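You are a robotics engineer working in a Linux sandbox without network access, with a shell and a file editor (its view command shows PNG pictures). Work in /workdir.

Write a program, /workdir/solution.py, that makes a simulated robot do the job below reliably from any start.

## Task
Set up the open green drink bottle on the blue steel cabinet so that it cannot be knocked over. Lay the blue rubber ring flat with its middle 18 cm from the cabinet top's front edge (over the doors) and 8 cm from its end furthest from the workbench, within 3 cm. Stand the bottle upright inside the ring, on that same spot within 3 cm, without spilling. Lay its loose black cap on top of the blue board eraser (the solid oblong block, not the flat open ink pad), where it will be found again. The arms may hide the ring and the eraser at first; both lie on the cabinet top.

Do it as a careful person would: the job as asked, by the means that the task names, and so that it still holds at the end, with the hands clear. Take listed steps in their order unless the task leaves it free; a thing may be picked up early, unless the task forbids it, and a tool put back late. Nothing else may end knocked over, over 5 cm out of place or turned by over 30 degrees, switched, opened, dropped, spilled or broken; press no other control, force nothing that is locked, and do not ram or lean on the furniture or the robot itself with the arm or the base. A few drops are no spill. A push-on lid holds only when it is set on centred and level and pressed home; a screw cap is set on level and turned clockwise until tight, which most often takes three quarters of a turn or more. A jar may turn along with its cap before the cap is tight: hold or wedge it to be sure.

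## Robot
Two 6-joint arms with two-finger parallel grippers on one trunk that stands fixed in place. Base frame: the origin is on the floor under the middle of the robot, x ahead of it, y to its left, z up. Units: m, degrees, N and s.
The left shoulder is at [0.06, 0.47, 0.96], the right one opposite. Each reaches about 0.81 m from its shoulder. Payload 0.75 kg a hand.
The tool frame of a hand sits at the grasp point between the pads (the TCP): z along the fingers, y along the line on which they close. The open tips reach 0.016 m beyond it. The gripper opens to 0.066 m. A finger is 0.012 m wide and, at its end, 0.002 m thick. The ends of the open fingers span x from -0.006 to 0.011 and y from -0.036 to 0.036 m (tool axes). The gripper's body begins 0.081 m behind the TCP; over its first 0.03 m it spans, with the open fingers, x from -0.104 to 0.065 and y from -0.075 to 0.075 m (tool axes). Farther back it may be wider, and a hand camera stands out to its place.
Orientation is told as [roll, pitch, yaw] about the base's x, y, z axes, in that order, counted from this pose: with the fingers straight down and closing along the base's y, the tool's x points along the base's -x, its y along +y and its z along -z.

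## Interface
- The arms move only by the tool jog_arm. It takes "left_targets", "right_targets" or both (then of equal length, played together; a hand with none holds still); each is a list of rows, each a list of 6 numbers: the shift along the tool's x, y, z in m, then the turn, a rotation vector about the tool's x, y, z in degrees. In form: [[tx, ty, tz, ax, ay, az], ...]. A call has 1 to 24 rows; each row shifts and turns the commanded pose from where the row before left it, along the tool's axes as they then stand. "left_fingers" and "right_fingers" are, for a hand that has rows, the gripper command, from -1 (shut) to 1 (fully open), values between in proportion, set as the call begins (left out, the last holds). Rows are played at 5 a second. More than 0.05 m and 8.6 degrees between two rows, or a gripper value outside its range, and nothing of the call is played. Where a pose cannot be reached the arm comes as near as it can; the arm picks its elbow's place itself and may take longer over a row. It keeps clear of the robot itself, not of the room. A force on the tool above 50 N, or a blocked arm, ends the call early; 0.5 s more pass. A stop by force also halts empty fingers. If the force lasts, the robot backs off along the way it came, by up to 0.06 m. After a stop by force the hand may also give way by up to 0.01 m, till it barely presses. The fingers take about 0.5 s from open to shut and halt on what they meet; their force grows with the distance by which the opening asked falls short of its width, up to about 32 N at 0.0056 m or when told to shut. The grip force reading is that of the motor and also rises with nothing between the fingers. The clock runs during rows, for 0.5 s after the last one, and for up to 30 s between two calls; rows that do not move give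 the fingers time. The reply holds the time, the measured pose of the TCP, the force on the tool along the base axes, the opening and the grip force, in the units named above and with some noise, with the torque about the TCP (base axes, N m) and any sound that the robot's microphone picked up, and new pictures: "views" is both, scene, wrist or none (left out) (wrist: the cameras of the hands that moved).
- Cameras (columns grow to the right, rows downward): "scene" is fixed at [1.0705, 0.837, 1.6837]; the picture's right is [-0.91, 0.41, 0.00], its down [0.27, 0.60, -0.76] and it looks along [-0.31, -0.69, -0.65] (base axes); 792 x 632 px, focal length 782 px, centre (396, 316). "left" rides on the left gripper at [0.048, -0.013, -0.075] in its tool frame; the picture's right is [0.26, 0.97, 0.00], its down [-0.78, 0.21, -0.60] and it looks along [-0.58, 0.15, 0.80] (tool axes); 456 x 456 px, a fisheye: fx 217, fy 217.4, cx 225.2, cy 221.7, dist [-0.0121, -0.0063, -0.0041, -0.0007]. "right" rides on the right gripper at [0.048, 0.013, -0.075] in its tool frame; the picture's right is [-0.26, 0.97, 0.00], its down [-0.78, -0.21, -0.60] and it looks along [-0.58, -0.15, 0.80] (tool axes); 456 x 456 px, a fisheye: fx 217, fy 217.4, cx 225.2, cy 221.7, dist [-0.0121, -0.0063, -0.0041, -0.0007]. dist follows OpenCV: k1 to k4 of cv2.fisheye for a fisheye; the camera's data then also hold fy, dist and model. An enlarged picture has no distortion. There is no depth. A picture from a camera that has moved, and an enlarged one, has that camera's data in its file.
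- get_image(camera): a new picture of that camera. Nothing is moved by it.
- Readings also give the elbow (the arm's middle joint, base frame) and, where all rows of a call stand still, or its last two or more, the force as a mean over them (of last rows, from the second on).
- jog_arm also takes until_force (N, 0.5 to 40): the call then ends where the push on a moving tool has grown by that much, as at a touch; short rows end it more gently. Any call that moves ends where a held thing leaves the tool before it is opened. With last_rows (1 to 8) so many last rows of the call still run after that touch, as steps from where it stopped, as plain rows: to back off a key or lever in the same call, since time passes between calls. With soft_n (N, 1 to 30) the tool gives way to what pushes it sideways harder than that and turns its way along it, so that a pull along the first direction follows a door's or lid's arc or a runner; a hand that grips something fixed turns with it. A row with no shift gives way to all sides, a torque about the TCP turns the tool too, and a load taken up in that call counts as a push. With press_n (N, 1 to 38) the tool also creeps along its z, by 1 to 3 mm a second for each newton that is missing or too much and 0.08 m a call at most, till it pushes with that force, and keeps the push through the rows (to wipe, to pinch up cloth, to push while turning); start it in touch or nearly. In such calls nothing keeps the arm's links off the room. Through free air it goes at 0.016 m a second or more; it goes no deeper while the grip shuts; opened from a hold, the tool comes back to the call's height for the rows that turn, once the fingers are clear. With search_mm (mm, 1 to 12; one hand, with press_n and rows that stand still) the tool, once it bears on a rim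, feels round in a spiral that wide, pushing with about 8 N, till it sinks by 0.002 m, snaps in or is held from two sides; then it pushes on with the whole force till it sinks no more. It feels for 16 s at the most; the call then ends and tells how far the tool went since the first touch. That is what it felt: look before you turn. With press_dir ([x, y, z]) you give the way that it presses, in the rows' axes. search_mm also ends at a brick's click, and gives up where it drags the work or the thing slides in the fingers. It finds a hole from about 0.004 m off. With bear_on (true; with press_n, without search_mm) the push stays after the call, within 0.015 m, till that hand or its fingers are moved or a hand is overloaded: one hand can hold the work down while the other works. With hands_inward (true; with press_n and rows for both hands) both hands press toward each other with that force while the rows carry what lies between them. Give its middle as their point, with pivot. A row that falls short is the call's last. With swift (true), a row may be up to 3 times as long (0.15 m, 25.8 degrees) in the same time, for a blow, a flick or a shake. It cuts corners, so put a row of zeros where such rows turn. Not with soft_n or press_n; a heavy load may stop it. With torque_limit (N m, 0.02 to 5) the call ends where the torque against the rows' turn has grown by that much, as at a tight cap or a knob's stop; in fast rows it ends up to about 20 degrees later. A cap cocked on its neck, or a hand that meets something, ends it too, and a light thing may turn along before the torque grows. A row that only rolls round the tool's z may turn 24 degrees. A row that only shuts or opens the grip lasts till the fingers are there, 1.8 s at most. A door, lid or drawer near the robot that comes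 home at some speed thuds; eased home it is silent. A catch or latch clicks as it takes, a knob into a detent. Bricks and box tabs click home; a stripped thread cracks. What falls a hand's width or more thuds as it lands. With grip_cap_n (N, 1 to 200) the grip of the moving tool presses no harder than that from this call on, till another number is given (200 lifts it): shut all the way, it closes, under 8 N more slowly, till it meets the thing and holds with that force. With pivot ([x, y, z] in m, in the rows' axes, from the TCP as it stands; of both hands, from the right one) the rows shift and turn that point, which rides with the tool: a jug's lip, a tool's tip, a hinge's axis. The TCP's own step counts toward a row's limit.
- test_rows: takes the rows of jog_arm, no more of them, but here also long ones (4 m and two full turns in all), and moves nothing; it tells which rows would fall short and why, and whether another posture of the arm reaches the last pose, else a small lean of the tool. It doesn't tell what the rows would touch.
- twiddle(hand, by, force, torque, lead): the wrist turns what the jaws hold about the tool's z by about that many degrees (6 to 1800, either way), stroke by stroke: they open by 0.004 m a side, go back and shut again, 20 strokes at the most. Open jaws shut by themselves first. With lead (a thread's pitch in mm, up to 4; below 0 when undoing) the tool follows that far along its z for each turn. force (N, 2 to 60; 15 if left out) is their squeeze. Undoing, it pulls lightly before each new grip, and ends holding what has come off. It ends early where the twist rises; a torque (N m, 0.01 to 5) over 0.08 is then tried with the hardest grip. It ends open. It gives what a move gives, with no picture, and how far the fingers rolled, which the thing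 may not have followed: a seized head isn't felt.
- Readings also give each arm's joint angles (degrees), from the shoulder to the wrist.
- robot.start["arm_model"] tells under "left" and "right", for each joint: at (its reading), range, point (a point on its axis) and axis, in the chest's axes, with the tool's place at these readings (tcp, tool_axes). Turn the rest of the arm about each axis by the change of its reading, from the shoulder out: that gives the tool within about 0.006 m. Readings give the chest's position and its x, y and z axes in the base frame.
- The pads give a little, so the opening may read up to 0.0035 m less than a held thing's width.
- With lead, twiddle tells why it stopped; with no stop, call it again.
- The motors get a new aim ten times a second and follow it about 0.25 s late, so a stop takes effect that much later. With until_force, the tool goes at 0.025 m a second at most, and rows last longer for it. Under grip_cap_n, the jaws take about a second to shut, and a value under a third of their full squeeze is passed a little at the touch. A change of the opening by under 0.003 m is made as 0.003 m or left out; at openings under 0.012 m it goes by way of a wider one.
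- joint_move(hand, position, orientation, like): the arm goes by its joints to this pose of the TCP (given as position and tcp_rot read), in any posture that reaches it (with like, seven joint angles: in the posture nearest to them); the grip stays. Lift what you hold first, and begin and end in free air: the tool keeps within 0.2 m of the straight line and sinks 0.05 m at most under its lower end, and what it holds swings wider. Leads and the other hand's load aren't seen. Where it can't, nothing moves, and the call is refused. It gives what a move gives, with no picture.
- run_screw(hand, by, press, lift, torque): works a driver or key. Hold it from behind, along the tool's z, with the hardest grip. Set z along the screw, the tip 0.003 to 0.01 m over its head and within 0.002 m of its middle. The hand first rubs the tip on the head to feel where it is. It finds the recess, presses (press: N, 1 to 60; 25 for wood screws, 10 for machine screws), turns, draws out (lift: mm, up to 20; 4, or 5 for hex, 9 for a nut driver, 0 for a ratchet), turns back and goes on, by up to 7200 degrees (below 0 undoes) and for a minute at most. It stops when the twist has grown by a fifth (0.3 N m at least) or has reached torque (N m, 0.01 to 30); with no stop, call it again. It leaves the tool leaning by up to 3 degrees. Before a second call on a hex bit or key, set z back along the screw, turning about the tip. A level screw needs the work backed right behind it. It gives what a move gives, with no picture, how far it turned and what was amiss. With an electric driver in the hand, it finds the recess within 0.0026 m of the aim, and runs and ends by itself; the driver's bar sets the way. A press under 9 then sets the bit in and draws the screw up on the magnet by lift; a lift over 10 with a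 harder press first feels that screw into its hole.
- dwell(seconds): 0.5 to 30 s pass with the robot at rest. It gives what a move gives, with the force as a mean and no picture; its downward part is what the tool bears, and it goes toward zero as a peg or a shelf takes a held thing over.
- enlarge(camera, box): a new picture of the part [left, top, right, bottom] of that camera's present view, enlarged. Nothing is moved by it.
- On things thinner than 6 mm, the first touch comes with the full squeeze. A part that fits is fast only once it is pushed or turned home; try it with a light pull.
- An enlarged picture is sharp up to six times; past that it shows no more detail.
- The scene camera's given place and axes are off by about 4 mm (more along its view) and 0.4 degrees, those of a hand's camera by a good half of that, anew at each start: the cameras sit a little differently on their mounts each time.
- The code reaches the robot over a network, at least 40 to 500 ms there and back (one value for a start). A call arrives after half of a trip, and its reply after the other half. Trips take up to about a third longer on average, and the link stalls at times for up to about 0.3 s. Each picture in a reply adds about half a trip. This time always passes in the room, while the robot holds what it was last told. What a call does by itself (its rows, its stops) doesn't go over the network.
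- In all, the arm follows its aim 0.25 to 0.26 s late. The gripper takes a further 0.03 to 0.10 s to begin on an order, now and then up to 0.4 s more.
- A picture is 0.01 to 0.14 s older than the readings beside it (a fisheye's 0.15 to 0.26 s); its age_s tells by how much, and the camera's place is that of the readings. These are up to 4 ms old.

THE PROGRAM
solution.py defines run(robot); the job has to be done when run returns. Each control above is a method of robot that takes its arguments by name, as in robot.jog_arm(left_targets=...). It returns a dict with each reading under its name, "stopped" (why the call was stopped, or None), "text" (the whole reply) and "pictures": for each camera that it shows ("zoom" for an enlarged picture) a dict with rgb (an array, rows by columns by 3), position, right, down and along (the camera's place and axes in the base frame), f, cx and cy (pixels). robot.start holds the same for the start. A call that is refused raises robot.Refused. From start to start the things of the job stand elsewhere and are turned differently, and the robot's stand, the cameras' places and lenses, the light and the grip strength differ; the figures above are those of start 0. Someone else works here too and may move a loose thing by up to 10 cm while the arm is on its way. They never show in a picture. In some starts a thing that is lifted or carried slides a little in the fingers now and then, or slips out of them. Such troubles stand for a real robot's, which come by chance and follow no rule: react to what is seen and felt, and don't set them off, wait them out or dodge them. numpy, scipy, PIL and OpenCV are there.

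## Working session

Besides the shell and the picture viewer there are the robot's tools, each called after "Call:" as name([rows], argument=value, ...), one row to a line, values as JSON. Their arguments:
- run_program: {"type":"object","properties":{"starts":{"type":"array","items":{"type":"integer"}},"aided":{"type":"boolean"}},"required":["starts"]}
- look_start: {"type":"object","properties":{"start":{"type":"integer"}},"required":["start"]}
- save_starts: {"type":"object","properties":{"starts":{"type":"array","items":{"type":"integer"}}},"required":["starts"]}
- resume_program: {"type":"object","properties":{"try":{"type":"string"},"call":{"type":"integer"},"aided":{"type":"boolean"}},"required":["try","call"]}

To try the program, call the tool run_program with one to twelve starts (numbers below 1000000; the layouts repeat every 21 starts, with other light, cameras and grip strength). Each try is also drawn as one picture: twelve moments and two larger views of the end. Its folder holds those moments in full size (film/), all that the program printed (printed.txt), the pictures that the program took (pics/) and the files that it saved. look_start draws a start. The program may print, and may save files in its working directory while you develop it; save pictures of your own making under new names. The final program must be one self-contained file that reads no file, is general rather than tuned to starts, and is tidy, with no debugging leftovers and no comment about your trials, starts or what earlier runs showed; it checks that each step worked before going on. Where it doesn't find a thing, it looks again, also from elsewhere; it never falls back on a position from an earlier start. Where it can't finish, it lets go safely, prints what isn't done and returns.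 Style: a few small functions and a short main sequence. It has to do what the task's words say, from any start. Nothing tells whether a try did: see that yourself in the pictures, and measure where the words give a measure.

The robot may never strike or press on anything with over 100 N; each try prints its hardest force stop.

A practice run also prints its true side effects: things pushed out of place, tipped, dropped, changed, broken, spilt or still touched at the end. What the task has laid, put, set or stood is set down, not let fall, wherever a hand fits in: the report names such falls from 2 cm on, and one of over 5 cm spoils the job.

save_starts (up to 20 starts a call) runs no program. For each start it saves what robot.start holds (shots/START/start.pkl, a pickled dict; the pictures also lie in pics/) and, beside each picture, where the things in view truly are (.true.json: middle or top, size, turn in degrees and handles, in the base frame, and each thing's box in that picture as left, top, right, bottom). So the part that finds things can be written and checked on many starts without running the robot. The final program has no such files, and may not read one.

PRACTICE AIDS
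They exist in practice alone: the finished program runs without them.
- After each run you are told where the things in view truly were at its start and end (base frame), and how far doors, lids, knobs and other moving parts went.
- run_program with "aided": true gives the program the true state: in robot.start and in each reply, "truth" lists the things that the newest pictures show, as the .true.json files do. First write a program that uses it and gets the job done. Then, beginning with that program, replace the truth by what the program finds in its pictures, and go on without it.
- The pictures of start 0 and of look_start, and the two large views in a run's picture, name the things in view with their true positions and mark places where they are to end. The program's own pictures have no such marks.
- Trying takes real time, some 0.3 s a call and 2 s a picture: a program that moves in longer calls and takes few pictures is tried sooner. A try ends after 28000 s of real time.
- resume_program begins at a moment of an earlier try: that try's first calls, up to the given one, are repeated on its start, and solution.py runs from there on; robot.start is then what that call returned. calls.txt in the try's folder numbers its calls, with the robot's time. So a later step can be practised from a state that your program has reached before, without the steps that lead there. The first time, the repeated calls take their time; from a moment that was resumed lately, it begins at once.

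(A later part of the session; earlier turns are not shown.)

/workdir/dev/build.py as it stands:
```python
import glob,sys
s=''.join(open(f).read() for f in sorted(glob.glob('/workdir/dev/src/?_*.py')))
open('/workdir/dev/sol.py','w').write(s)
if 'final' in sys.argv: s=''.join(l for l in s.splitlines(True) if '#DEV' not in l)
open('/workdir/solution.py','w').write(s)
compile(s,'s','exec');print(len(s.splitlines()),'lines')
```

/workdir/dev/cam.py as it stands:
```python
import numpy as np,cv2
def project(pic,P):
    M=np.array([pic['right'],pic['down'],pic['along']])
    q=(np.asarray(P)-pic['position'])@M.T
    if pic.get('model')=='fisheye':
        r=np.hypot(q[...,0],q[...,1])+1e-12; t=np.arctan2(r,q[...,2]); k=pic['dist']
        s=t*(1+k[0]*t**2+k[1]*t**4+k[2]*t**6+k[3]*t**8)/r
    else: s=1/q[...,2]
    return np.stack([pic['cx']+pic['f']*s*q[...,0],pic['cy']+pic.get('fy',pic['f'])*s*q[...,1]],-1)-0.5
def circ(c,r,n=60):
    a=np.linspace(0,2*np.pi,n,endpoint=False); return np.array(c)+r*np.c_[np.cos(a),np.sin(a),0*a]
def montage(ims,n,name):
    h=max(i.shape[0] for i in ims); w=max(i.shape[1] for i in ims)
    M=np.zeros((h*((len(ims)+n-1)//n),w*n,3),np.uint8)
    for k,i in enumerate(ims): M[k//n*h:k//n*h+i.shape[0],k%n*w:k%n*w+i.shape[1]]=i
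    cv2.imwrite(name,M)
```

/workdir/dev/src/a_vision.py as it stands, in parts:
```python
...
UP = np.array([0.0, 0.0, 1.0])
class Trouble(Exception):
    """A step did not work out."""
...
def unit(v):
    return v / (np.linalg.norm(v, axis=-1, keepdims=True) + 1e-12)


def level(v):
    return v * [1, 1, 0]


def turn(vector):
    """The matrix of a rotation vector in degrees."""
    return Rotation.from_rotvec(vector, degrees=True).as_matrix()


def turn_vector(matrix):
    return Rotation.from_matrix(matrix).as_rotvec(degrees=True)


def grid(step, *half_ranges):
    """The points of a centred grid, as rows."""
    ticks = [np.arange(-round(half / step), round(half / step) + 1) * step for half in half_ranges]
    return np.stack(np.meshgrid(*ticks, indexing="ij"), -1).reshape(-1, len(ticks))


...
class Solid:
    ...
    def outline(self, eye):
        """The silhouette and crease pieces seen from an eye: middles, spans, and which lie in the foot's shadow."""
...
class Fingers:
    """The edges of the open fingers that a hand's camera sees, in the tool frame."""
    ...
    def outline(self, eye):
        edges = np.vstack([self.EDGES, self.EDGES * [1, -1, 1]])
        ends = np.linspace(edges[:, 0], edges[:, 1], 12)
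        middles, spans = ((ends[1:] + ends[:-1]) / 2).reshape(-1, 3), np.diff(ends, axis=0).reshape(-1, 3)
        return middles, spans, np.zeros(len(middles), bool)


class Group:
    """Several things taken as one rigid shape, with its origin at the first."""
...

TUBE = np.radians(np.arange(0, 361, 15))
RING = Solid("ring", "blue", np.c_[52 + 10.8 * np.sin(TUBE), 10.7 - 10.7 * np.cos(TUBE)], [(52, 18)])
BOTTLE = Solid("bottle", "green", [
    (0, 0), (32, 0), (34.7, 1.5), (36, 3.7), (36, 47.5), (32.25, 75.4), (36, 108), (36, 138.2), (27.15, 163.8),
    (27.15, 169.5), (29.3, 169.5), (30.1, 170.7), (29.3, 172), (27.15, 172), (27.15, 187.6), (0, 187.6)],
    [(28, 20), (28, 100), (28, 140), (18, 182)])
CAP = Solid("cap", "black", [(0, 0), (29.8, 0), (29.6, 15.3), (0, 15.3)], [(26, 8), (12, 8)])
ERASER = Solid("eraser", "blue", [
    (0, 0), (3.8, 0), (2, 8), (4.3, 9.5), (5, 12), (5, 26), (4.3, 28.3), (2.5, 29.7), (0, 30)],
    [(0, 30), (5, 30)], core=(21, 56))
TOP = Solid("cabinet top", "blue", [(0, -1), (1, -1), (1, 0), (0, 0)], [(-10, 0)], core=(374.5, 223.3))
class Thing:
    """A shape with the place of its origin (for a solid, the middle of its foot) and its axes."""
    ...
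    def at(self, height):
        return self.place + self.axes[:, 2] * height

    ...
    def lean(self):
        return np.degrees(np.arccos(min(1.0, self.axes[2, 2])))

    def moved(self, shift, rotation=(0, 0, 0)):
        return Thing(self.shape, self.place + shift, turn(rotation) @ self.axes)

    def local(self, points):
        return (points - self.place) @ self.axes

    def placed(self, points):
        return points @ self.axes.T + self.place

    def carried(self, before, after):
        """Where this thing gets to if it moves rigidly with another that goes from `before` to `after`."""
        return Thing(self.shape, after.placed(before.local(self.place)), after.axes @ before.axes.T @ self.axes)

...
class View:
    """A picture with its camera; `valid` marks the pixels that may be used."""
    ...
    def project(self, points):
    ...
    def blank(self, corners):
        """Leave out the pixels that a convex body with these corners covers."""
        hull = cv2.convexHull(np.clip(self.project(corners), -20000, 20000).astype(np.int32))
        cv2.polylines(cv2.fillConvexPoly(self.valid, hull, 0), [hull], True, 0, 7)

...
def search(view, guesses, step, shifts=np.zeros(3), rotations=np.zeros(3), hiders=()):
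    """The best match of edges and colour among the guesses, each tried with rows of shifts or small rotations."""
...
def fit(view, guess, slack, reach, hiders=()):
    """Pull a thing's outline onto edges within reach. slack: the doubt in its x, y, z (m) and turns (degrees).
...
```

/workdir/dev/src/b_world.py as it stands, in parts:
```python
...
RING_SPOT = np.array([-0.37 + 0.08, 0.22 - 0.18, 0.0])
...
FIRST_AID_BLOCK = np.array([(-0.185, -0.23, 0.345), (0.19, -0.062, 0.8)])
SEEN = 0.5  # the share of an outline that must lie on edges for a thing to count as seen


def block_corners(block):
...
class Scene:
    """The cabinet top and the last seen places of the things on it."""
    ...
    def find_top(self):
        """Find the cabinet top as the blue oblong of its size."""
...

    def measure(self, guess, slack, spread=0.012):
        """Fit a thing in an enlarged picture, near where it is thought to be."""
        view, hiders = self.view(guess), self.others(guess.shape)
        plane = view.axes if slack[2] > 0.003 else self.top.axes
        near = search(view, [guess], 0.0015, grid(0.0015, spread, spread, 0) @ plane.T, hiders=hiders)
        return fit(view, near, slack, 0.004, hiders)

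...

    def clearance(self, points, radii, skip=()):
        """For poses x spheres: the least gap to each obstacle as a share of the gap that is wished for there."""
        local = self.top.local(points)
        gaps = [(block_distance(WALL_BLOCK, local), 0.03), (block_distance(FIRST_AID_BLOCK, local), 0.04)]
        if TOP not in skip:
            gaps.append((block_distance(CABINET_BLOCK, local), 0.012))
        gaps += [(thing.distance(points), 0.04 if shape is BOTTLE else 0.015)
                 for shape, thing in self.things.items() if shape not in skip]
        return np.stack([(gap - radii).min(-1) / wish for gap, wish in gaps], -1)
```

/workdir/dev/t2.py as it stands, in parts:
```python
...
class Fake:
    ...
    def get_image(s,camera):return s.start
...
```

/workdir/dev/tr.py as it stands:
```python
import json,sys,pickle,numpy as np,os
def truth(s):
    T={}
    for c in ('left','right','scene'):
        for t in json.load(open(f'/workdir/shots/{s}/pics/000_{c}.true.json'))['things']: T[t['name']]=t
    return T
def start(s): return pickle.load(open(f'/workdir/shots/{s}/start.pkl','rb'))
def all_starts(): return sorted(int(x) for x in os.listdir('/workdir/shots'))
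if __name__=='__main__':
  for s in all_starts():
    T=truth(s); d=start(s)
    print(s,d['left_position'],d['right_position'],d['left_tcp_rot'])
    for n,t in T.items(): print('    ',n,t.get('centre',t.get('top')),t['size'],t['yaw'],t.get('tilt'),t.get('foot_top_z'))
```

```bash
cd /workdir/dev && sed -i 's/\[(0, 30), (5, 30)\], core=(21, 56))/[(5, 30), (20, 30)], core=(21, 56))  # blue also just outside it, unlike the ink pad in its dark case/' src/a_vision.py && ls /workdir/runs/004_start0 && cat /workdir/runs/004_start0/calls.txt | cut -c1-200 | head -8; cat calf.py; python3 -c "
import tr;d=tr.start(0);print({k:(v if k not in('pictures','arm_model','text') else '..') for k,v in d.items()});print(d['arm_model']['right']);print({k:v for k,v in d['pictures']['left'].items() if k!='rgb'})"
```

```text
calls.txt
film
film.png
log.pkl
out.pkl
pics
printed.txt
solution.py
1 3.2 s jog_arm
2 3.3 s get_image
3 3.4 s enlarge
4 3.5 s enlarge
5 3.7 s enlarge
6 3.8 s enlarge
7 6.9 s jog_arm
8 9.1 s jog_arm
from t1 import *
import tr
from scipy.optimize import least_squares
R0=np.diag([-1.,1,-1])
M={}
for side in('left','right'):
    a=[];b=[]
    for s in range(20):
        d=tr.start(s);R=Rotation.from_euler('xyz',d[side+'_tcp_rot'],degrees=True).as_matrix()@R0;v=View(d['pictures'][side])
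        a.append((v.eye-d[side+'_position'])@R);b.append(R.T@v.axes)
    M[side]=np.mean(a,0),Rotation.from_matrix(np.mean(b,0)).as_matrix()
    if __name__=='__main__':print(side,np.mean(a,0)*1e3,np.std(a,0)*1e3,np.std(b,0).max())
def toolpose(v,side):
    R=v.axes@M[side][1].T;return v.eye-R@M[side][0],R
class Fing:
    name='fingers';colour='black';height=-1e-9
    def __init__(s,p):
        s.p=p;P=[];S=[]
        for sg in(-1,1):
            def pt(x,z):return np.array([x,sg*(33+p[0]*(16-z)/70),z])/1000
            for a,b,n in((pt(p[1],16),pt(p[2],-50),22),(pt(p[1],16),pt(p[3],16),6),(pt(p[4],-15),pt(p[5],-55),12),(pt(p[6],-15),pt(p[7],-45),10),(pt(-5,p[8]),pt(18,p[8]),8),
                        (pt(p[3],16)+[0,sg*p[9]/1e3,0],np.array([20,sg*p[10],-35])/1e3,16)):
                P.append(a+(np.arange(n)[:,None]+.5)/n*(b-a));S.append(np.tile((b-a)/n,(n,1)))
        s.P,s.S=np.vstack(P),np.vstack(S);s.body=np.array([[3,sg*33,z] for sg in(-1,1) for z in range(-40,15,5)])/1e3
    def outline(s,eye):return s.P,s.S
if __name__=='__main__':
  import a_vision
  cs=a_vision.colour_step; a_vision.colour_step=lambda a,b,sh:cs(a,b,sh&False)
  D=load();V=[]
  for s,d in D.items():
    for tag in('ring','cap'):
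        v=View(d[tag]['pic']);V.append((s,tag,v,*toolpose(v,d[tag]['side'])))
  for s in range(20):
    if s not in D:
      for side in M: v=View(tr.start(s)['pictures'][side]);V.append((s,side,v,*toolpose(v,side)))
  p=np.array([1,-1.5,-14,7.5,2,-7,5.5,13,-58,2,42.]);cur={}
  for it in range(5):
    F=Fing(p);obs=[];ims=[]
    for i,(s,tag,v,pos,R) in enumerate(V):
        t=search(v,[Thing(F,pos,R)],grid(*[(.008,.001)]*3),.0015) if it in(0,2) else Thing(F,cur[i].place,R)
        t=cur[i]=fit(v,t,[.003]*3+[.1]*3,.002);P,r,c,n=t.dbg;ok=(np.abs(r)<4)&(c>4)
        loc=(P-t.place)@t.axes;idx=np.linalg.norm(loc[:,None]-F.P,axis=2).argmin(1)
        obs.append((v,pos,R,idx[ok],(v.project(P)+r[:,None]*n)[ok],n[ok],(t.place-pos)@R*1e3));ims.append(draw(v,[t]))
    def res(x):
        F=Fing(x[:11]);X=x[11:].reshape(-1,6)
        return np.concatenate([((v.project(pos+(F.P[i]@turn(y[3:]).T+y[:3]/1e3)@R.T)-u)*n).sum(1) for (v,pos,R,i,u,n,_),y in zip(obs,X)]+[(X/[12,12,12,.6,.6,.6]).ravel(),X.mean(0)*[1,1,0.3,10,10,10]])
    o=least_squares(res,np.r_[p,np.concatenate([np.r_[ob[6],0,0,0] for ob in obs])],loss='soft_l1',f_scale=.7,max_nfev=12)
    p=o.x[:11];X=o.x[11:].reshape(-1,6);print(p.round(2).tolist(),np.median(np.abs(o.fun)),X.mean(0),X.std(0),min(t.support for t in cur.values()))
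  montage(ims[:8],4,'a.png');print(np.abs(X).max(0))
{'stopped': None, 'text': '..', 'time_s': 0.0, 'left_position': [0.2636, 0.1228, 1.1293], 'left_tcp_rot': [0.8, 0.4, 0.0], 'left_force': [0.0, -0.1, -0.3], 'left_moment': [-0.08, -0.01, 0.01], 'left_finger_gap': 0.0659, 'left_grip_force': 0.0, 'left_joint angles': [59.6, 11.5, 0.0, 61.7, 0.0, 107.7, 59.6], 'left_elbow': [0.12, 0.3679, 1.2419], 'right_position': [0.2787, -0.0805, 1.0988], 'right_tcp_rot': [-0.8, 0.4, -0.1], 'right_force': [0.1, 0.5, -1.3], 'right_moment': [0.04, -0.06, 0.02], 'right_finger_gap': 0.0659, 'right_grip_force': 0.1, 'right_joint angles': [60.7, 20.4, 0.0, 54.5, 0.0, 106.0, 60.7], 'right_elbow': [0.138, -0.3302, 1.2198], 'chest position': [-0.0, 0.0002, 0.96], 'chest axes': [[1.0, -0.0001, 0.0], [0.0001, 1.0, 0.0], [0.0, 0.0, 1.0]], 'pictures': '..', 'arm_model': '..'}
{'at': [60.69, 20.4, 0.0, 54.54, 0.05, 105.97, 60.69], 'range': [[-175.0, 175.0], [-104.0, 70.0], [0.0, 0.0], [2.0, 178.0], [-175.0, 175.0], [-105.0, 126.0], [-175.0, 175.0]], 'point': [[0.06, -0.47, -0.048], [0.06, -0.47, 0.0], [0.06, -0.47, 0.0], [0.1385, -0.3302, 0.2604], [0.2331, -0.1618, 0.3124], [0.2804, -0.0776, 0.3384], [0.2795, -0.079, 0.2337]], 'axis': [[0.0, 0.0, 1.0], [-0.8719, 0.4896, 0.0], [0.0, 0.0, 0.0], [-0.8719, 0.4896, 0.0], [0.4728, 0.842, 0.2598], [-0.872, 0.4894, 0.0008], [-0.0085, -0.0135, -0.9999]], 'slides': [False, False, False, False, False, False, False], 'tcp': [0.2787, -0.0802, 0.1387], 'tool_axes': [[-1.0, 0.0008, 0.0077], [0.0006, 0.9999, -0.0135], [-0.0077, -0.0135, -0.9999]]}
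{'position': array([0.2168, 0.1093, 1.2041]), 'right': array([-0.2561,  0.9665,  0.0145]), 'down': array([0.7798, 0.1977, 0.5941]), 'along': array([ 0.5713,  0.1634, -0.8043]), 'f': 217.0, 'cx': 225.2, 'cy': 221.7, 'fy': 217.4, 'dist': array([-0.0121, -0.0063, -0.0041, -0.0007]), 'model': 'fisheye', 'age_s': 0.216}
```

```bash
cd /workdir/dev && python3 - <<'EOF'
s=open('src/a_vision.py').read()
s=s.replace('''    def placed(self, points):
        return points @ self.axes.T + self.place
''','''    def placed(self, points):
        return points @ self.axes.T + self.place

    def toward(self, goal, share):
        return self.moved(share * (goal.place - self.place), share * turn_vector(goal.axes @ self.axes.T))
''')
s=s.replace("TUBE = np.radians","FINGERS = Fingers()\nTUBE = np.radians")
open('src/a_vision.py','w').write(s)
s=open('src/b_world.py').read()
a=s.index('    def measure(');b=s.index('    def clearance(')
s=s[:a]+'''    def range_top(self):
        """Set the top's distance from the camera by the apparent size of the bottle, which is seen more sharply."""
        bottle = self.measure(self.need(BOTTLE), AFLOAT)
        if bottle.support > SEEN:
            eye = self.camera.eye
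            self.top = self.top.moved((eye - self.top.place) * self.top.local(bottle.place)[2] / self.top.local(eye)[2])
            self.things[BOTTLE] = bottle

    def measure(self, guess, slack):
        """Fit a thing in an enlarged picture, near where it is thought to be."""
        view, hiders = self.view(guess), self.others(guess.shape)
        plane, leans = (view.axes, grid(3, 6, 6, 0)) if slack is AFLOAT else (guess.axes, np.zeros((1, 3)))
        near = search(view, [guess.moved(0, lean) for lean in leans], 0.002,
                      grid(0.002, 0.026, 0.026, 0) @ plane.T, hiders=hiders)
        return fit(view, near, slack, 0.004, hiders)

    def rested(self, thing, height=0.0):
        """The thing lying flat straight below, at a height over the top."""
        yaw = np.degrees(np.arctan2(*(thing.axes[:, 0] @ self.top.axes)[1::-1]))
        return Thing(thing.shape, self.top.placed(level(self.top.local(thing.place)) + UP * height),
                     self.top.axes @ turn(UP * yaw))

    def sweep_top(self, view, shape):
        """The best match for a shape that lies anywhere on the top."""
        middle = np.array([-0.18, 0.0, 0.0])
        guesses = [Thing(shape, self.top.placed(middle), self.top.axes @ turn(UP * yaw))
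                   for yaw in (np.arange(0, 180, 7.5) if shape is ERASER else [0])]
        return search(view, guesses, 0.005, (grid(0.005, 0.36, 0.21, 0) - middle) @ self.top.axes.T)

    def guesses(self, shape):
        if shape in self.things:
            yield self.things[shape]
        yield self.sweep_top(self.view(), shape)

    def find(self, shape):
        """Look for a resting thing where it was last, then all over the top. None if it is not seen."""
        for guess in self.guesses(shape):
            thing = self.measure(guess, RESTING)
            log('find', thing, self.top.local(thing.place) * 1e3)  #DEV
            if thing.support > SEEN:
                self.things[shape] = thing
                return thing
        return None

    def need(self, shape):
        thing = self.find(shape)
        if thing is None:
            raise Trouble(f"the {shape.name} is not to be seen")
        return thing

'''+s[b:]
s=s.replace("count as seen\n","count as seen\nRESTING, AFLOAT = [0.01, 0.01, 0.0001, 0.05, 0.05, 3], [0.03, 0.03, 0.03, 3, 3, 0]\n")
open('src/b_world.py','w').write(s)
EOF
cat > src/c_arm.py <<'EOF'


# ---------------------------------------------------------------- the arms

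LINK, WRIST = 0.303, 0.2  # the length of the upper arm and of the forearm, and from the wrist to the TCP
FINGERS_DOWN = np.diag([-1.0, 1.0, -1.0])
LEVEL_TILT = 96
# Spheres (x, y, z, radius) that cover the hand, and corners round one open finger, in the tool frame.
HAND_SPHERES = np.array([
    (3, 35, 5, 12), (3, -35, 5, 12), (2, 45, -20, 20), (2, -45, -20, 20), (0, 50, -55, 28), (0, -50, -55, 28),
    (0, 50, -95, 30), (0, -50, -95, 30), (0, 0, -100, 40), (42, 0, -90, 28), (-75, 0, -100, 35),
    (0, 0, -150, 40), (0, 0, -200, 45)]) / 1000
FINGER_HULL = np.array([(-1.4, 33, 16), (8.1, 33, 16), (8.1, 36.4, 16), (-27, 40, -60), (27, 70, -55),
                        (0, 70, -80), (-27, 40, -80)]) / 1000
STILL = [0.0] * 6


def hand_axes(heading, tilt):
    """Tool axes with the fingers tilted from straight down toward a heading, and closing along a level line."""
    return turn(UP * heading) @ turn([0, -tilt, 0]) @ FINGERS_DOWN


def is_level(pose):
    return pose.axes[2, 2] > -0.3


def stand_off(pose, back, up):
    return pose.moved(UP * up - unit(level(pose.axes[:, 2])) * back)


class Arm:
    """One arm. Its true pose in the scene is its reading with a shift and a twist, which its camera finds."""

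    def __init__(self, robot, side):
        self.robot, self.side, self.reading = robot, side, robot.start
        self.shoulder = np.add(robot.start["chest position"], robot.start["arm_model"][side]["point"][1])
        self.shift, self.twist = np.zeros(3), np.eye(3)
        self.mount = None  # where the hand's camera sees the fingers, in the tool frame
        self.held = None  # a gripped thing, and the pose of the hand when it was there

    def read_pose(self):
        rotation = Rotation.from_euler("xyz", self.reading[f"{self.side}_tcp_rot"], degrees=True)
        return Thing(FINGERS, self.reading[f"{self.side}_position"], rotation.as_matrix() @ FINGERS_DOWN)

    def pose(self):
        read = self.read_pose()
        return Thing(FINGERS, read.place + self.shift, read.axes @ self.twist)

    def as_read(self, pose):
        return Thing(FINGERS, pose.place - self.shift, pose.axes @ self.twist.T)

    def correct(self, true_pose):
        read = self.read_pose()
        self.shift, self.twist = true_pose.place - read.place, read.axes.T @ true_pose.axes

    def gap(self):
        return self.reading[f"{self.side}_finger_gap"]

    def load(self, pose=None):
        """The gripped thing, with the hand as it stands or at a given pose."""
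        return self.held[0].carried(self.held[1], pose or self.pose())

    def heading(self, point):
        return np.degrees(np.arctan2(*(point - self.shoulder)[1::-1]))

    def home(self, level_hand):
        """The drawn-back pose for a level hand, or for one that points down."""
        heading = -65 * np.sign(self.shoulder[1])
        place = self.shoulder + turn(UP * heading) @ [0.40 if level_hand else 0.29, 0, 0.2]
        return Thing(FINGERS, place + self.shift, hand_axes(heading, LEVEL_TILT if level_hand else 10) @ self.twist)

    def send(self, rows, fingers=None, **options):
        if fingers is not None:
            options[f"{self.side}_fingers"] = fingers
        self.reading = self.robot.jog_arm(**{f"{self.side}_targets": rows}, **options)
        trace(self, rows)  #DEV
        if self.reading["stopped"]:
            raise Trouble(f"the {self.side} arm was stopped: {self.reading['stopped']}")

    def jog(self, poses, pace=0.025):
        """Move through poses in straight lines, by at most `pace` metres a row."""
        rows, last = [], self.read_pose()
        for goal in map(self.as_read, poses):
            length = max(np.linalg.norm(goal.place - last.place),
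                         np.linalg.norm(turn_vector(goal.axes @ last.axes.T)) / 200)
            way = [last.toward(goal, share) for share in np.linspace(0, 1, 2 + int(length / pace))]
            rows += [np.r_[a.local(b.place), turn_vector(a.axes.T @ b.axes)].tolist() for a, b in zip(way, way[1:])]
            last = goal
        for first in range(0, len(rows), 23):
            self.send(rows[first:first + 23] + [STILL])

    def ease(self, goal, step=0.012, tolerance=0.0015):
        """Go straight to a pose in short moves, each of which makes up for what the soft joints left undone."""
        start = self.pose()
        for share in np.linspace(0, 1, 2 + int(np.linalg.norm(goal.place - start.place) / step))[1:]:
            self.jog([start.toward(goal, share)], 0.01)
        for _ in range(4):
            if np.linalg.norm(goal.place - self.pose().place) > tolerance:
                self.jog([goal], 0.01)

    def lower(self, goal, beyond):
        """Go down to a pose, and up to `beyond` farther, till the hand no longer follows."""
        self.ease(goal.moved(UP * 0.006), 0.008, 0.003)
        for _ in range(int(beyond / 0.003) + 3):
            before = self.pose().place[2]
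            self.jog([goal.moved(UP * (before - 0.003 - goal.place[2]))], 0.01)
            if before - self.pose().place[2] < 0.001:
                break

    def shut(self, force):
        self.send([STILL] * 6, -1, grip_cap_n=force)

    def open(self, share=1.0):
        self.held = None
        self.send([STILL] * 3, 2 * share - 1)

    def view(self):
        """A new picture from the hand's camera, placed in the scene, without the hand and its load."""
        view, read = View(self.robot.get_image(camera=self.side)["pictures"][self.side]), self.read_pose()
        rows, columns = np.indices(view.valid.shape)
        view.valid *= np.hypot(columns - view.data["cx"], rows - view.data["cy"]) < view.data["f"] * 1.03
        if self.mount is None and self.gap() > 0.065:
            fingers = fit(view, search(view, [read], 0.001, grid(0.001, 0.008, 0.008, 0.008)),
                          [0.003] * 3 + [0.1] * 3, 0.002)
            log('mount', read.local(fingers.place) * 1e3, '%.2f' % fingers.support)  #DEV
            if fingers.support > 0.7:
                self.mount = read.local(fingers.place)
        fingers = read if self.mount is None else read.moved(read.axes @ self.mount)
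        camera = Thing(None, view.eye, view.axes).carried(fingers, self.pose())
        view.eye, view.axes = camera.place, camera.axes
        for side in (1, -1):
            view.blank(self.pose().placed((FINGER_HULL - [0, 0.033 - self.gap() / 2, 0]) * [1, side, 1]))
        if self.held:
            view.blank(self.load().placed(self.load().shape.mesh.reshape(-1, 3)))
        return view

    def joints(self, pose):
        """The places of the wrist and of the raised elbow for a pose."""
        span = pose.at(-WRIST) - self.shoulder
        raised = unit(np.cross(span, np.cross(UP, span))) * np.sqrt(max(LINK ** 2 - span @ span / 4, 0))
        return self.shoulder + span, self.shoulder + span / 2 + raised

    def strain(self, pose):
        """How awkward a pose is, from 0 up; about 1 at the end of the reach or where the wrist would flip."""
        read = self.as_read(pose)
        wrist, elbow = self.joints(read)
        stretch = max(0, np.linalg.norm(wrist - self.shoulder) - 0.575) / 0.028
        if is_level(pose):
            return stretch ** 4
        side = unit(np.cross(UP, wrist - self.shoulder))
        down, aside = read.axes[:, 2] @ np.cross(side, unit(wrist - elbow)), abs(read.axes[:, 2] @ side)
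        bend = np.hypot(down, aside) if down > 0 else aside + down
        return stretch ** 4 + (max(0, 0.35 - bend) / 0.25) ** 4

    def spheres(self, pose):
        """The centres and radii of spheres that cover the forearm, the hand and its load."""
        wrist, elbow = self.joints(pose)
        load = self.load(pose).placed(self.held[0].shape.mesh[::4, ::3].reshape(-1, 3)) if self.held else wrist[None]
        return (np.vstack([pose.placed(HAND_SPHERES[:, :3]), np.linspace(wrist, elbow, 6), load]),
                np.r_[HAND_SPHERES[:, 3], np.full(6, 0.04), np.zeros(len(load))])


def pose_cost(scene, arm, poses, skip=()):
    """For each pose, how awkward it is and how near it comes to things; from about 1 on it will not do."""
    centres, radii = zip(*map(arm.spheres, poses))
    crowding = np.maximum(1 - scene.clearance(np.array(centres), radii[0], skip), 0)
    return 1.5 * (crowding ** 2).sum(-1) + [arm.strain(pose) for pose in poses]


def travel(scene, arm, goal):
    """Move the hand to a pose by a short way that keeps clear of things; a load is kept low."""
    start, ways = arm.pose(), []
    for aside in grid(0.05, 0.15, 0.15, 0):
        for rise in (0, 0.02, 0.04, 0.08, 0.14, 0.2, 0.26):
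            floor = [-9, -9, min(start.place[2], goal.place[2]) + rise]
            corners = np.array([start.place, *np.maximum([start.place, goal.place] + aside, floor), goal.place])
            lengths = np.cumsum(np.linalg.norm(np.diff(corners, axis=0), axis=1)) + 1e-6
            ways.append((lengths[-1] + (2 * rise if arm.held else 0), corners, np.r_[0, lengths] / lengths[-1]))
    best, least = None, np.inf
    for length, corners, shares in sorted(ways, key=lambda way: way[0]):
        if length > least:
            break
        poses = [Thing(FINGERS, [np.interp(share, shares, column) for column in corners.T],
                       start.toward(goal, share).axes) for share in np.r_[shares[1:], np.linspace(0, 1, 22)[1:-1]]]
        cost = length * (1 + 20 * pose_cost(scene, arm, poses[3:]).mean())
        if cost < least:
            best, least = poses[:3], cost
            worst = pose_cost(scene, arm, poses).max()  #DEV
    log('travel', arm.side, *[scene.top.local(p.place) * 1e3 for p in [start] + best], 'worst %.2f' % worst)  #DEV
    arm.jog(best, 0.015 if arm.held else 0.025)


def bend_wrist(scene, arm, level_hand):
    """Change between the level hand and the one that points down. The wrist passes its straight position."""
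    if is_level(arm.pose()) != level_hand:
        travel(scene, arm, Thing(FINGERS, arm.home(True).place, arm.home(not level_hand).axes))
        goal = arm.as_read(Thing(FINGERS, arm.home(True).place, arm.home(level_hand).axes))
        angles = Rotation.from_matrix(goal.axes @ FINGERS_DOWN).as_euler("xyz", degrees=True)
        like = [arm.reading[f"{arm.side}_joint angles"][0], 0, 0, 90, 0, -25 if level_hand else 90, 0]
        arm.reading = arm.robot.joint_move(hand=arm.side, position=goal.place.tolist(),
                                           orientation=angles.tolist(), like=like)
        trace(arm, [])  #DEV
        if arm.reading["stopped"] or is_level(arm.pose()) != level_hand:
            raise Trouble(f"the {arm.side} wrist did not turn")


def locate(scene, arm, shape, doubt):
    """Correct the hand's pose by sighting a known thing with its camera. False if that is not where it was."""
    view, known, others = arm.view(), scene.things[shape], scene.others(shape)
    seen = search(view, [known], doubt / 10, grid(doubt / 10, doubt, doubt, doubt), hiders=others)
    seen = first = fit(view, seen, [0.01, 0.01, 0.01, 2, 2, 2], 0.004, others)
    # The neighbours and the cabinet's edges tell how the hand is turned.
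    group = Thing(Group([known, *others, scene.top]), known.place)
    turned = search(view, [group.moved(seen.place - known.place)], 0.0015, rotations=grid(1, 7, 7, 7))
    turned = fit(view, turned, [0.004] * 3 + [2] * 3, 0.003)
    seen = fit(view, known.carried(group, turned), [0.004] * 3 + [0.1] * 3, 0.002, others)
    log('locate', arm.side, shape.name, 'moved', (seen.place - known.place) * 1e3, turn_vector(seen.axes @ known.axes.T), 'sup %.2f %.2f %.2f' % (first.support, turned.support, seen.support)); snap(view, [turned, seen])  #DEV
    if seen.support > SEEN:
        arm.correct(arm.pose().carried(seen, known))
        log('   shift', arm.shift * 1e3, 'twist', turn_vector(arm.twist))  #DEV
    return seen.support > SEEN
EOF
cat > src/d_task.py <<'EOF'


# ---------------------------------------------------------------- taking and setting down

GRIP_WIDTHS = {RING: (0.008, 0.03), BOTTLE: (0.046, 0.063), CAP: (0.052, 0.063)}
GRIP_FORCES = {RING: 25, BOTTLE: 200, CAP: 15}


def grasps(arm, thing, tilt, side):
    """Poses, from various headings, in which the hand holds the ring by its tube or the cap across its rim."""
    aside, tip_height = (0.052 * side, 0.002) if thing.shape is RING else (0.0, 0.003)
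    poses = []
    for swing in range(-40, 41, 5):
        axes = hand_axes(arm.heading(thing.place) + swing, tilt)
        tip = axes @ [0.008, 0, 0.016]
        pad = level(axes @ [0.004, 0, 0.009])
        poses.append(Thing(FINGERS, thing.place + axes[:, 1] * aside - pad + UP * (tip_height - tip[2]), axes))
    return poses


def plan_low_move(scene, arms, thing, goal):
    """The cost, arm and poses of the easiest way to take the ring or the cap from its place to a goal."""
    plans = []
    for arm in arms:
        for tilt in range(30, 58, 3):
            for side in (1, -1) if thing.shape is RING else (0,):
                total, poses = (max(0, tilt - 42) / 22) ** 2, []
                for end in (thing, goal):
                    options = grasps(arm, end, tilt, side)
                    under = ERASER if scene.top.local(end.place)[2] > 0.015 else None
                    costs = (pose_cost(scene, arm, options, (thing.shape, TOP, under)) + np.linspace(-0.3, 0.3, 17) ** 2
                             + pose_cost(scene, arm, [stand_off(pose, 0.05, 0.03) for pose in options],
                                         (thing.shape, TOP)) / 2)
                    total, poses = total + costs.min(), poses + [options[costs.argmin()]]
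                plans.append((total, arm, *poses))
    return min(plans, key=lambda plan: plan[0])


def neck_grasp(arm, bottle):
    """The pose in which a level hand holds the bottle's neck, in line with its arm."""
    axes = hand_axes(0, LEVEL_TILT)
    read = (axes @ arm.twist.T)[:, 2]
    axes = turn(UP * (arm.heading(bottle.place - arm.shift) - np.degrees(np.arctan2(read[1], read[0])))) @ axes
    return Thing(FINGERS, bottle.at(0.181) - axes @ [0.003, 0, 0.003], axes)


def take(scene, arm, shape, grasp, lookouts):
    """Close in on a thing by way of look-outs (back, up), where the hand locates itself, and grip it."""
    thing = scene.things[shape]
    bend_wrist(scene, arm, shape is BOTTLE)
    travel(scene, arm, stand_off(grasp, *lookouts[0]))
    for number, lookout in enumerate(lookouts):
        arm.ease(stand_off(grasp, *lookout), tolerance=0.004)
        if not locate(scene, arm, shape, 0.012 if number else 0.04):
            raise Trouble(f"the {shape.name} is no longer where it was")
        if shape is BOTTLE:
            grasp = neck_grasp(arm, thing)
    arm.ease(grasp, 0.008)
    log('at grasp', grasp.local(arm.pose().place) * 1e3); peek(scene, arm, shape)  #DEV
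    arm.shut(GRIP_FORCES[shape])
    log('gap', arm.gap())  #DEV
    if not GRIP_WIDTHS[shape][0] < arm.gap() < GRIP_WIDTHS[shape][1]:
        raise Trouble(f"the fingers missed the {shape.name}")
    arm.held = scene.things.pop(shape), arm.pose()


def let_go(scene, arm, height=0.0):
    """Open the hand on a thing that rests at a height over the top, and draw it away."""
    thing = scene.rested(arm.load(), height)
    scene.things[thing.shape] = thing
    arm.open(0.6 if thing.shape is RING else 1.0)
    arm.ease(stand_off(arm.pose(), 0.07 if thing.shape is BOTTLE else 0.035, 0.045), 0.015, 0.01)


def move_low_thing(scene, arms, shape, goal):
    cost, arm, grasp, release = plan_low_move(scene, arms, scene.things[shape], goal)
    log('plan', shape.name, arm.side, '%.2f' % cost, *[np.array([np.degrees(np.arccos(-p.axes[2, 2])), np.degrees(np.arctan2(p.axes[1, 2], p.axes[0, 2])) - arm.heading(p.place), arm.strain(p) * 100]) for p in (grasp, release)])  #DEV
    take(scene, arm, shape, grasp, [(0.05, 0.06), (0.012, 0.028) if shape is RING else (0.04, 0.018)])
    arm.ease(stand_off(arm.pose(), 0.008, 0.022), tolerance=0.006)
    if shape is CAP:
        travel(scene, arm, stand_off(release, 0.06, 0.04))
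        locate(scene, arm, ERASER, 0.025)
    travel(scene, arm, stand_off(release, 0, 0.022))
    arm.ease(stand_off(release, 0, 0.018), tolerance=0.004)
    arm.lower(release.moved(goal.place - arm.load(release).place), 0.006)
    peek(scene, arm, shape)  #DEV
    let_go(scene, arm, scene.top.local(goal.place)[2])


def sight_bottle(scene, arm):
    """Measure the bottle in the hand with the scene camera."""
    bottle = scene.measure(arm.load(), AFLOAT)
    log('held', bottle, 'vs expected', (bottle.place - arm.load().place) * 1e3, 'top', scene.top.local(bottle.place) * 1e3); truth(scene)  #DEV
    if bottle.support < SEEN:
        raise Trouble("the bottle is not to be seen in the hand")
    arm.held = bottle, arm.pose()
    return bottle


def holding_upright(scene, arm, foot):
    """The pose of the hand, in line with its arm, in which the bottle stands upright with its foot at a place."""
    bottle, read = arm.load(), arm.read_pose().axes[:, 2]
    swing = arm.heading(foot - arm.shift) - np.degrees(np.arctan2(read[1], read[0]))
    upright = bottle.moved(foot - bottle.place, np.degrees(np.cross(bottle.axes[:, 2], scene.top.axes[:, 2])))
    return arm.pose().carried(bottle, upright.moved(0, UP * swing))


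def move_bottle(scene, arms, goal):
    bottle = scene.things[BOTTLE]
    arm = arms[1]
    take(scene, arm, BOTTLE, neck_grasp(arm, bottle), [(0.11, 0.02), (0.055, 0.006)])
    arm.ease(arm.pose().moved(UP * 0.02), 0.01, 0.005)
    sight_bottle(scene, arm)
    arm.ease(holding_upright(scene, arm, bottle.place + UP * 0.034), tolerance=0.004)
    sight_bottle(scene, arm)
    for height in (0.034, 0.024, 0.014):
        arm.ease(holding_upright(scene, arm, goal + UP * height), 0.03, 0.002)
        sight_bottle(scene, arm)
    arm.lower(holding_upright(scene, arm, goal), 0.006)
    sight_bottle(scene, arm)
    let_go(scene, arm)


def park(scene, arms):
    for arm in arms:
        home = arm.home(is_level(arm.pose()))
        if np.linalg.norm(home.place - arm.pose().place) > 0.03:
            travel(scene, arm, home) if scene.top else arm.jog([home])
        if arm.gap() < 0.065:
            arm.open()


def run(robot):
    scene, arms = Scene(robot), [Arm(robot, "left"), Arm(robot, "right")]
    park(scene, arms)
    scene.find_top()
    scene.range_top()
    for shape in (RING, CAP, ERASER):
        scene.need(shape)
    move_low_thing(scene, arms, RING, Thing(RING, scene.top.placed(RING_SPOT), scene.top.axes))
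    park(scene, arms)
    scene.need(BOTTLE)
    move_bottle(scene, arms, scene.need(RING).place)
    park(scene, arms)
    scene.need(CAP)
    move_low_thing(scene, arms, CAP, Thing(CAP, scene.need(ERASER).at(ERASER.height), scene.top.axes))
    park(scene, arms)
    for shape in (RING, BOTTLE, CAP, ERASER):
        scene.find(shape)
EOF
cat > src/z_dev.py <<'EOF'
np.set_printoptions(precision=1, suppress=True, linewidth=200)  #DEV
_LOG, _N = [], [0]  #DEV
def log(tag, t=None, *more):  #DEV
    if isinstance(t, Thing): t = '%s %s lean %.1f sup %.2f sc %.2f' % (getattr(t.shape, 'name', ''), t.place * 1e3, t.lean(), t.support, getattr(t, 'score', 0))  #DEV
    _LOG.append(' '.join(str(x) for x in (tag, t, *more)))  #DEV
def trace(arm, rows):  #DEV
    r = arm.reading; cmd = arm.read_pose().axes @ np.sum([x[:3] for x in rows] + [[0, 0, 0]], 0)  #DEV
    _LOG.append('  . %.1f %s n%d cmd %s at %s q %s F %s gap %.1f %s' % (r['time_s'], arm.side[0], len(rows), cmd * 1e3, arm.read_pose().place * 1e3, np.round(r[arm.side + '_joint angles']).astype(int), np.round(r[arm.side + '_force']).astype(int), arm.gap() * 1e3, r['stopped'] or ''))  #DEV
def snap(view, things):  #DEV
    im = view.data['rgb'][:, :, ::-1].copy(); _N[0] += 1  #DEV
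    for t in things:  #DEV
        P, r, c = t.dbg[:3] if hasattr(t, 'dbg') else (lambda P: (P, np.zeros(len(P)), np.full(len(P), 9)))(t.outline(view.eye)[0])  #DEV
        for u, rr, cc in zip(view.project(P), r, c): cv2.circle(im, tuple(np.round(np.clip(u, -99, 9999)).astype(int).tolist()), 1, (0, 255, 255) if abs(rr) < 1 and cc > 3 else (0, 0, 255), -1)  #DEV
    cv2.imwrite('snap%02d.jpg' % _N[0], im); _LOG.append('   snap %d' % _N[0])  #DEV
def peek(scene, arm, shape):  #DEV
    t = arm.load() if arm.held else scene.things[shape]; snap(arm.view(), [t.moved(0)]); snap(scene.view(t), [t.moved(0)]); truth(scene)  #DEV
def truth(scene):  #DEV
    if 'truth' not in scene.robot.start: return  #DEV
    T = {t['name']: t for t in scene.robot.get_image(camera='scene')['truth']}; tt = T['steel cabinet top']; tt = Thing(TOP, tt['top'], turn(UP * (tt['yaw'] + 180)))  #DEV
    log('   truth', *['%s %s t%s' % (n[-4:], tt.local(np.array(T[n]['centre'])) * 1e3, T[n].get('tilt')) for n in ('ball ring', 'drink bottle', 'lid', 'board eraser') if n in T])  #DEV
_run = run  #DEV
def run(robot):  #DEV
    import traceback  #DEV
    try: _run(robot)  #DEV
    except Exception: print(traceback.format_exc()[-600:]); _LOG.append(traceback.format_exc())  #DEV
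    finally: open('log.txt', 'w').write('\n'.join(_LOG) + '\n')  #DEV
EOF
python3 build.py
```

```text
857 lines
```

Call:
run_program(starts=[0], aided=true)

```text
start 0: the program ran to its end; ended at 189 s after 162 calls; force stops 0; side effects: none; picture: runs/008_start0/film.png
truly, at the start (base frame, m): ball ring middle [0.627, -0.137, 0.91], turned 139.0 degrees; steel cabinet top top [0.778, 0.151, 0.9], turned -136.0 degrees; drink bottle middle [0.414, 0.055, 0.994], turned -119.0 degrees; lid middle [0.501, 0.138, 0.908], turned 134.0 degrees; board eraser middle [0.671, 0.085, 0.915], turned -31.0 degrees
truly, at the end (base frame, m): ball ring middle [0.543, -0.021, 0.91], turned 176.0 degrees; steel cabinet top top [0.778, 0.151, 0.9], turned -136.0 degrees; drink bottle middle [0.543, -0.019, 0.994], turned -131.0 degrees; lid middle [0.669, 0.084, 0.938], turned 124.0 degrees; board eraser middle [0.671, 0.085, 0.915], turned -31.0 degrees
```

```bash
cd /workdir/runs/008_start0 && grep -v '^  \.' log.txt | grep -v snap | cut -c1-190; cat > /workdir/dev/snaps.py <<'EOF'
import sys,glob,cv2
from cam import montage
fs=sorted(glob.glob(f'/workdir/runs/{sys.argv[1]}/snap*.jpg'))
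if len(sys.argv)>2: fs=[fs[int(a)-1] for a in sys.argv[2:]]
ims=[]
for f in fs:
    im=cv2.imread(f)
    if im.shape[1]>500: im=im[:,80:-80]
    n=456 if len(fs)<=6 else 380
    im=cv2.resize(im,(n,n),interpolation=cv2.INTER_AREA);cv2.putText(im,f[-6:-4],(5,25),0,.8,(255,255,255),2);ims.append(im)
montage(ims,min(len(ims),3 if len(ims)<=6 else 5),'/workdir/dev/a.png')
EOF
cd /workdir/dev; python3 snaps.py 008_start0
```

```text
find bottle [406.2  51.7 903.2] lean 0.2 sup 0.88 sc 0.51 [-333.5  181.2   -0. ]
find ring [ 621.  -138.5  903.9] lean 0.2 sup 0.84 sc 0.48 [-310.4 -105.1    0. ]
find cap [494.7 136.6 903.7] lean 0.2 sup 0.82 sc 0.40 [-211.8  181.2   -0. ]
find eraser [665.8  84.3 903.3] lean 0.2 sup 0.67 sc 0.45 [-124.2   25.2    0. ]
plan ring right 0.03 [ 42.  -15.7   0. ] [42.   4.6  0. ]
travel right [-673.3  148.3  253.1] [-673.3  148.3  253.1] [-383.5 -119.6   79. ] [-383.5 -119.6   79. ] worst 0.00
mount [ 2.8 -1.2 -1.3] 0.97
locate right ring moved [ 6.2 -3.  -6.3] [-0.1  0.5  0. ] sup 0.88 0.83 0.82
   shift [-7.   2.9  5.8] twist [ 0.  -0.5  0. ]
locate right ring moved [-0.3  0.4 -0.2] [-0.2  0.1 -0.1] sup 0.72 0.75 0.80
   shift [-6.8  2.3  5.8] twist [-0.1 -0.6  0.1]
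at grasp [ 0.5  0.  -0.6]
   truth ring [-308.7 -102.3   10. ] t0 ttle [-328.5  183.8   94. ] t0 lid [-208.3  183.1    8. ] t0 aser [-122.8   26.9   15. ] t0
gap 0.0218
travel right [-348.5 -141.6   41.5] [-348.5 -141.6   41.5] [-293.4  -12.    41.3] [-293.4  -12.    41.3] worst 0.00
   truth ring [-289.2   40.2   13. ] t3 ttle [-328.5  183.8   94. ] t0 lid [-208.3  183.1    8. ] t0 aser [-122.8   26.9   15. ] t0
travel right [-325.5  -10.9   71. ] [-325.5  -10.9   71. ] [-679.1  154.7  260.2] [-679.1  154.7  260.2] worst 0.00
find bottle [406.6  52.6 904.2] lean 0.5 sup 0.94 sc 0.58 [-333.6  181.2    0. ]
find ring [536.9 -21.9 903.9] lean 0.2 sup 0.79 sc 0.45 [-290.7   37.3    0. ]
travel right [-685.5  154.8  259.5] [-685.5  154.8  259.5] [-576.7  194.7  260.6] [-576.7  194.7  260.6] worst 0.00
travel right [-572.5  196.8  250.1] [-572.5  196.8  250.1] [-443.5  156.8  203.3] [-443.5  156.8  203.3] worst 0.00
locate right bottle moved [ 3.2  0.6 -0.3] [-1.5  1.  -5.8] sup 0.95 0.75 0.83
   shift [-3.5 -9.5  2.4] twist [-5.9 -2.4  0.7]
locate right bottle moved [ 4.7 -3.  -1.8] [ 0.4 -0.  -5.2] sup 0.90 0.84 0.87
   shift [-3.7 -7.5  4.6] twist [-11.   -2.    0.9]
at grasp [-0.9 -0.5  0.2]
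   truth ring [-288.5   39.5   10. ] t0 ttle [-328.6  185.2   94. ] t1 lid [-208.3  183.1    8. ] t0 aser [-122.8   26.9   15. ] t0
gap 0.0512
held bottle [406.6  56.9 925.7] lean 2.5 sup 0.89 sc 0.51 vs expected [2.5 4.1 2.3] top [-330.7  184.4   21.5]
   truth ring [-288.5   39.5   10. ] t0 ttle [-329.4  191.6  114. ] t3 lid [-208.3  183.1    8. ] t0 aser [-122.8   26.9   15. ] t0
held bottle [405.4  51.7 937.8] lean 0.5 sup 0.88 sc 0.51 vs expected [-0.6  0.  -0.7] top [-335.2  181.4   33.6]
   truth ring [-288.5   39.5   10. ] t0 ttle [-332.1  184.4  126. ] t0 lid [-208.3  183.1    8. ] t0 aser [-122.8   26.9   15. ] t0
held bottle [530.1 -17.2 935.9] lean 2.8 sup 0.87 sc 0.45 vs expected [-6.   4.9 -2.4] top [-292.5   45.4   32. ]
   truth ring [-288.5   39.5   10. ] t0 ttle [-292.1   44.4  125. ] t3 lid [-208.3  183.1    8. ] t0 aser [-122.8   26.9   15. ] t0
held bottle [534.9 -21.9 927.2] lean 0.4 sup 0.82 sc 0.44 vs expected [-1.  -1.5 -1.2] top [-292.3   38.7   23.2]
   truth ring [-288.5   39.5   10. ] t0 ttle [-287.9   41.7  118. ] t0 lid [-208.3  183.1    8. ] t0 aser [-122.8   26.9   15. ] t0
held bottle [539.2 -19.6 920.2] lean 0.1 sup 0.85 sc 0.44 vs expected [0.8 1.6 1.4] top [-287.6   37.4   16.3]
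   truth ring [-288.5   39.5   10. ] t0 ttle [-285.    40.3  110. ] t0 lid [-208.3  183.1    8. ] t0 aser [-122.8   26.9   15. ] t0
held bottle [536.3 -21.6 901.8] lean 0.7 sup 0.80 sc 0.47 vs expected [-0.3 -0.5 -2.2] top [-291.    37.9   -2.1]
   truth ring [-288.5   39.5   10. ] t0 ttle [-287.8   40.2   94. ] t0 lid [-208.3  183.1    8. ] t0 aser [-122.8   26.9   15. ] t0
travel right [-358.6   15.6  232.6] [-358.6   15.6  232.6] [-581.3  185.4  259.5] [-581.3  185.4  259.5] worst 0.00
find cap [494.6 136.6 903.7] lean 0.2 sup 0.83 sc 0.45 [-211.9  181.2   -0. ]
find eraser [665.8  84.3 903.3] lean 0.2 sup 0.65 sc 0.50 [-124.1   25.2   -0. ]
plan cap left 0.09 [48.  15.1  0. ] [48.   0.   0.1]
travel left [-389.8  445.1  254. ] [-389.8  445.1  254. ] [-234.   230.6   79.5] [-234.   230.6   79.5] worst 0.00
mount [-0.8  0.5  0.5] 0.95
locate left cap moved [ 8.7  2.8 -5.1] [ 0.8 -0.7  0. ] sup 0.87 0.84 0.89
   shift [-7.7 -1.7  5.5] twist [ 0.7  0.3 -0.7]
locate left cap moved [-0.1 -0.4  0.3] [0.  0.  0.3] sup 0.83 0.70 0.84
   shift [-7.5 -1.   5.2] twist [ 0.9  0.3 -0.5]
at grasp [ 0.1 -0.4  0.1]
   truth ring [-288.5   39.5   10. ] t0 ttle [-287.1   41.    94. ] t0 lid [-208.3  183.1    8. ] t0 aser [-122.8   26.9   15. ] t0
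gap 0.0582
travel left [-216.2  191.5   39. ] [-216.2  191.5   39. ] [-139.7   87.4   89.5] [-139.7   87.4   89.5] worst 0.00
locate left eraser moved [-2.5 -1.1 -2. ] [0.2 0.3 0. ] sup 0.85 0.83 0.86
   shift [-5.5  0.5  6.8] twist [ 0.9 -0.1 -0.5]
travel left [-141.5   89.9  106. ] [-141.5   89.9  106. ] [-125.3   29.1   71.6] [-125.3   29.1   71.6] worst 0.05
   truth ring [-288.5   39.5   10. ] t0 ttle [-287.1   41.    94. ] t0 lid [-124.2   26.8   40. ] t1 aser [-122.8   26.9   15. ] t0
travel left [-135.3   63.3   98.1] [-135.3   63.3   98.1] [-393.5  452.2  262.1] [-393.5  452.2  262.1] worst 0.00
find ring [536.7 -21.9 903.9] lean 0.2 sup 0.83 sc 0.29 [-290.8   37.5    0. ]
find bottle [537.  -21.  903.9] lean 0.2 sup 0.89 sc 0.48 [-290.    37.9    0. ]
find cap [664.1  83.5 933.3] lean 0.2 sup 0.91 sc 0.30 [-126.1   25.8   30. ]
find eraser [666.   84.3 903.3] lean 0.2 sup 0.63 sc 0.39 [-124.1   25.    -0. ]
```

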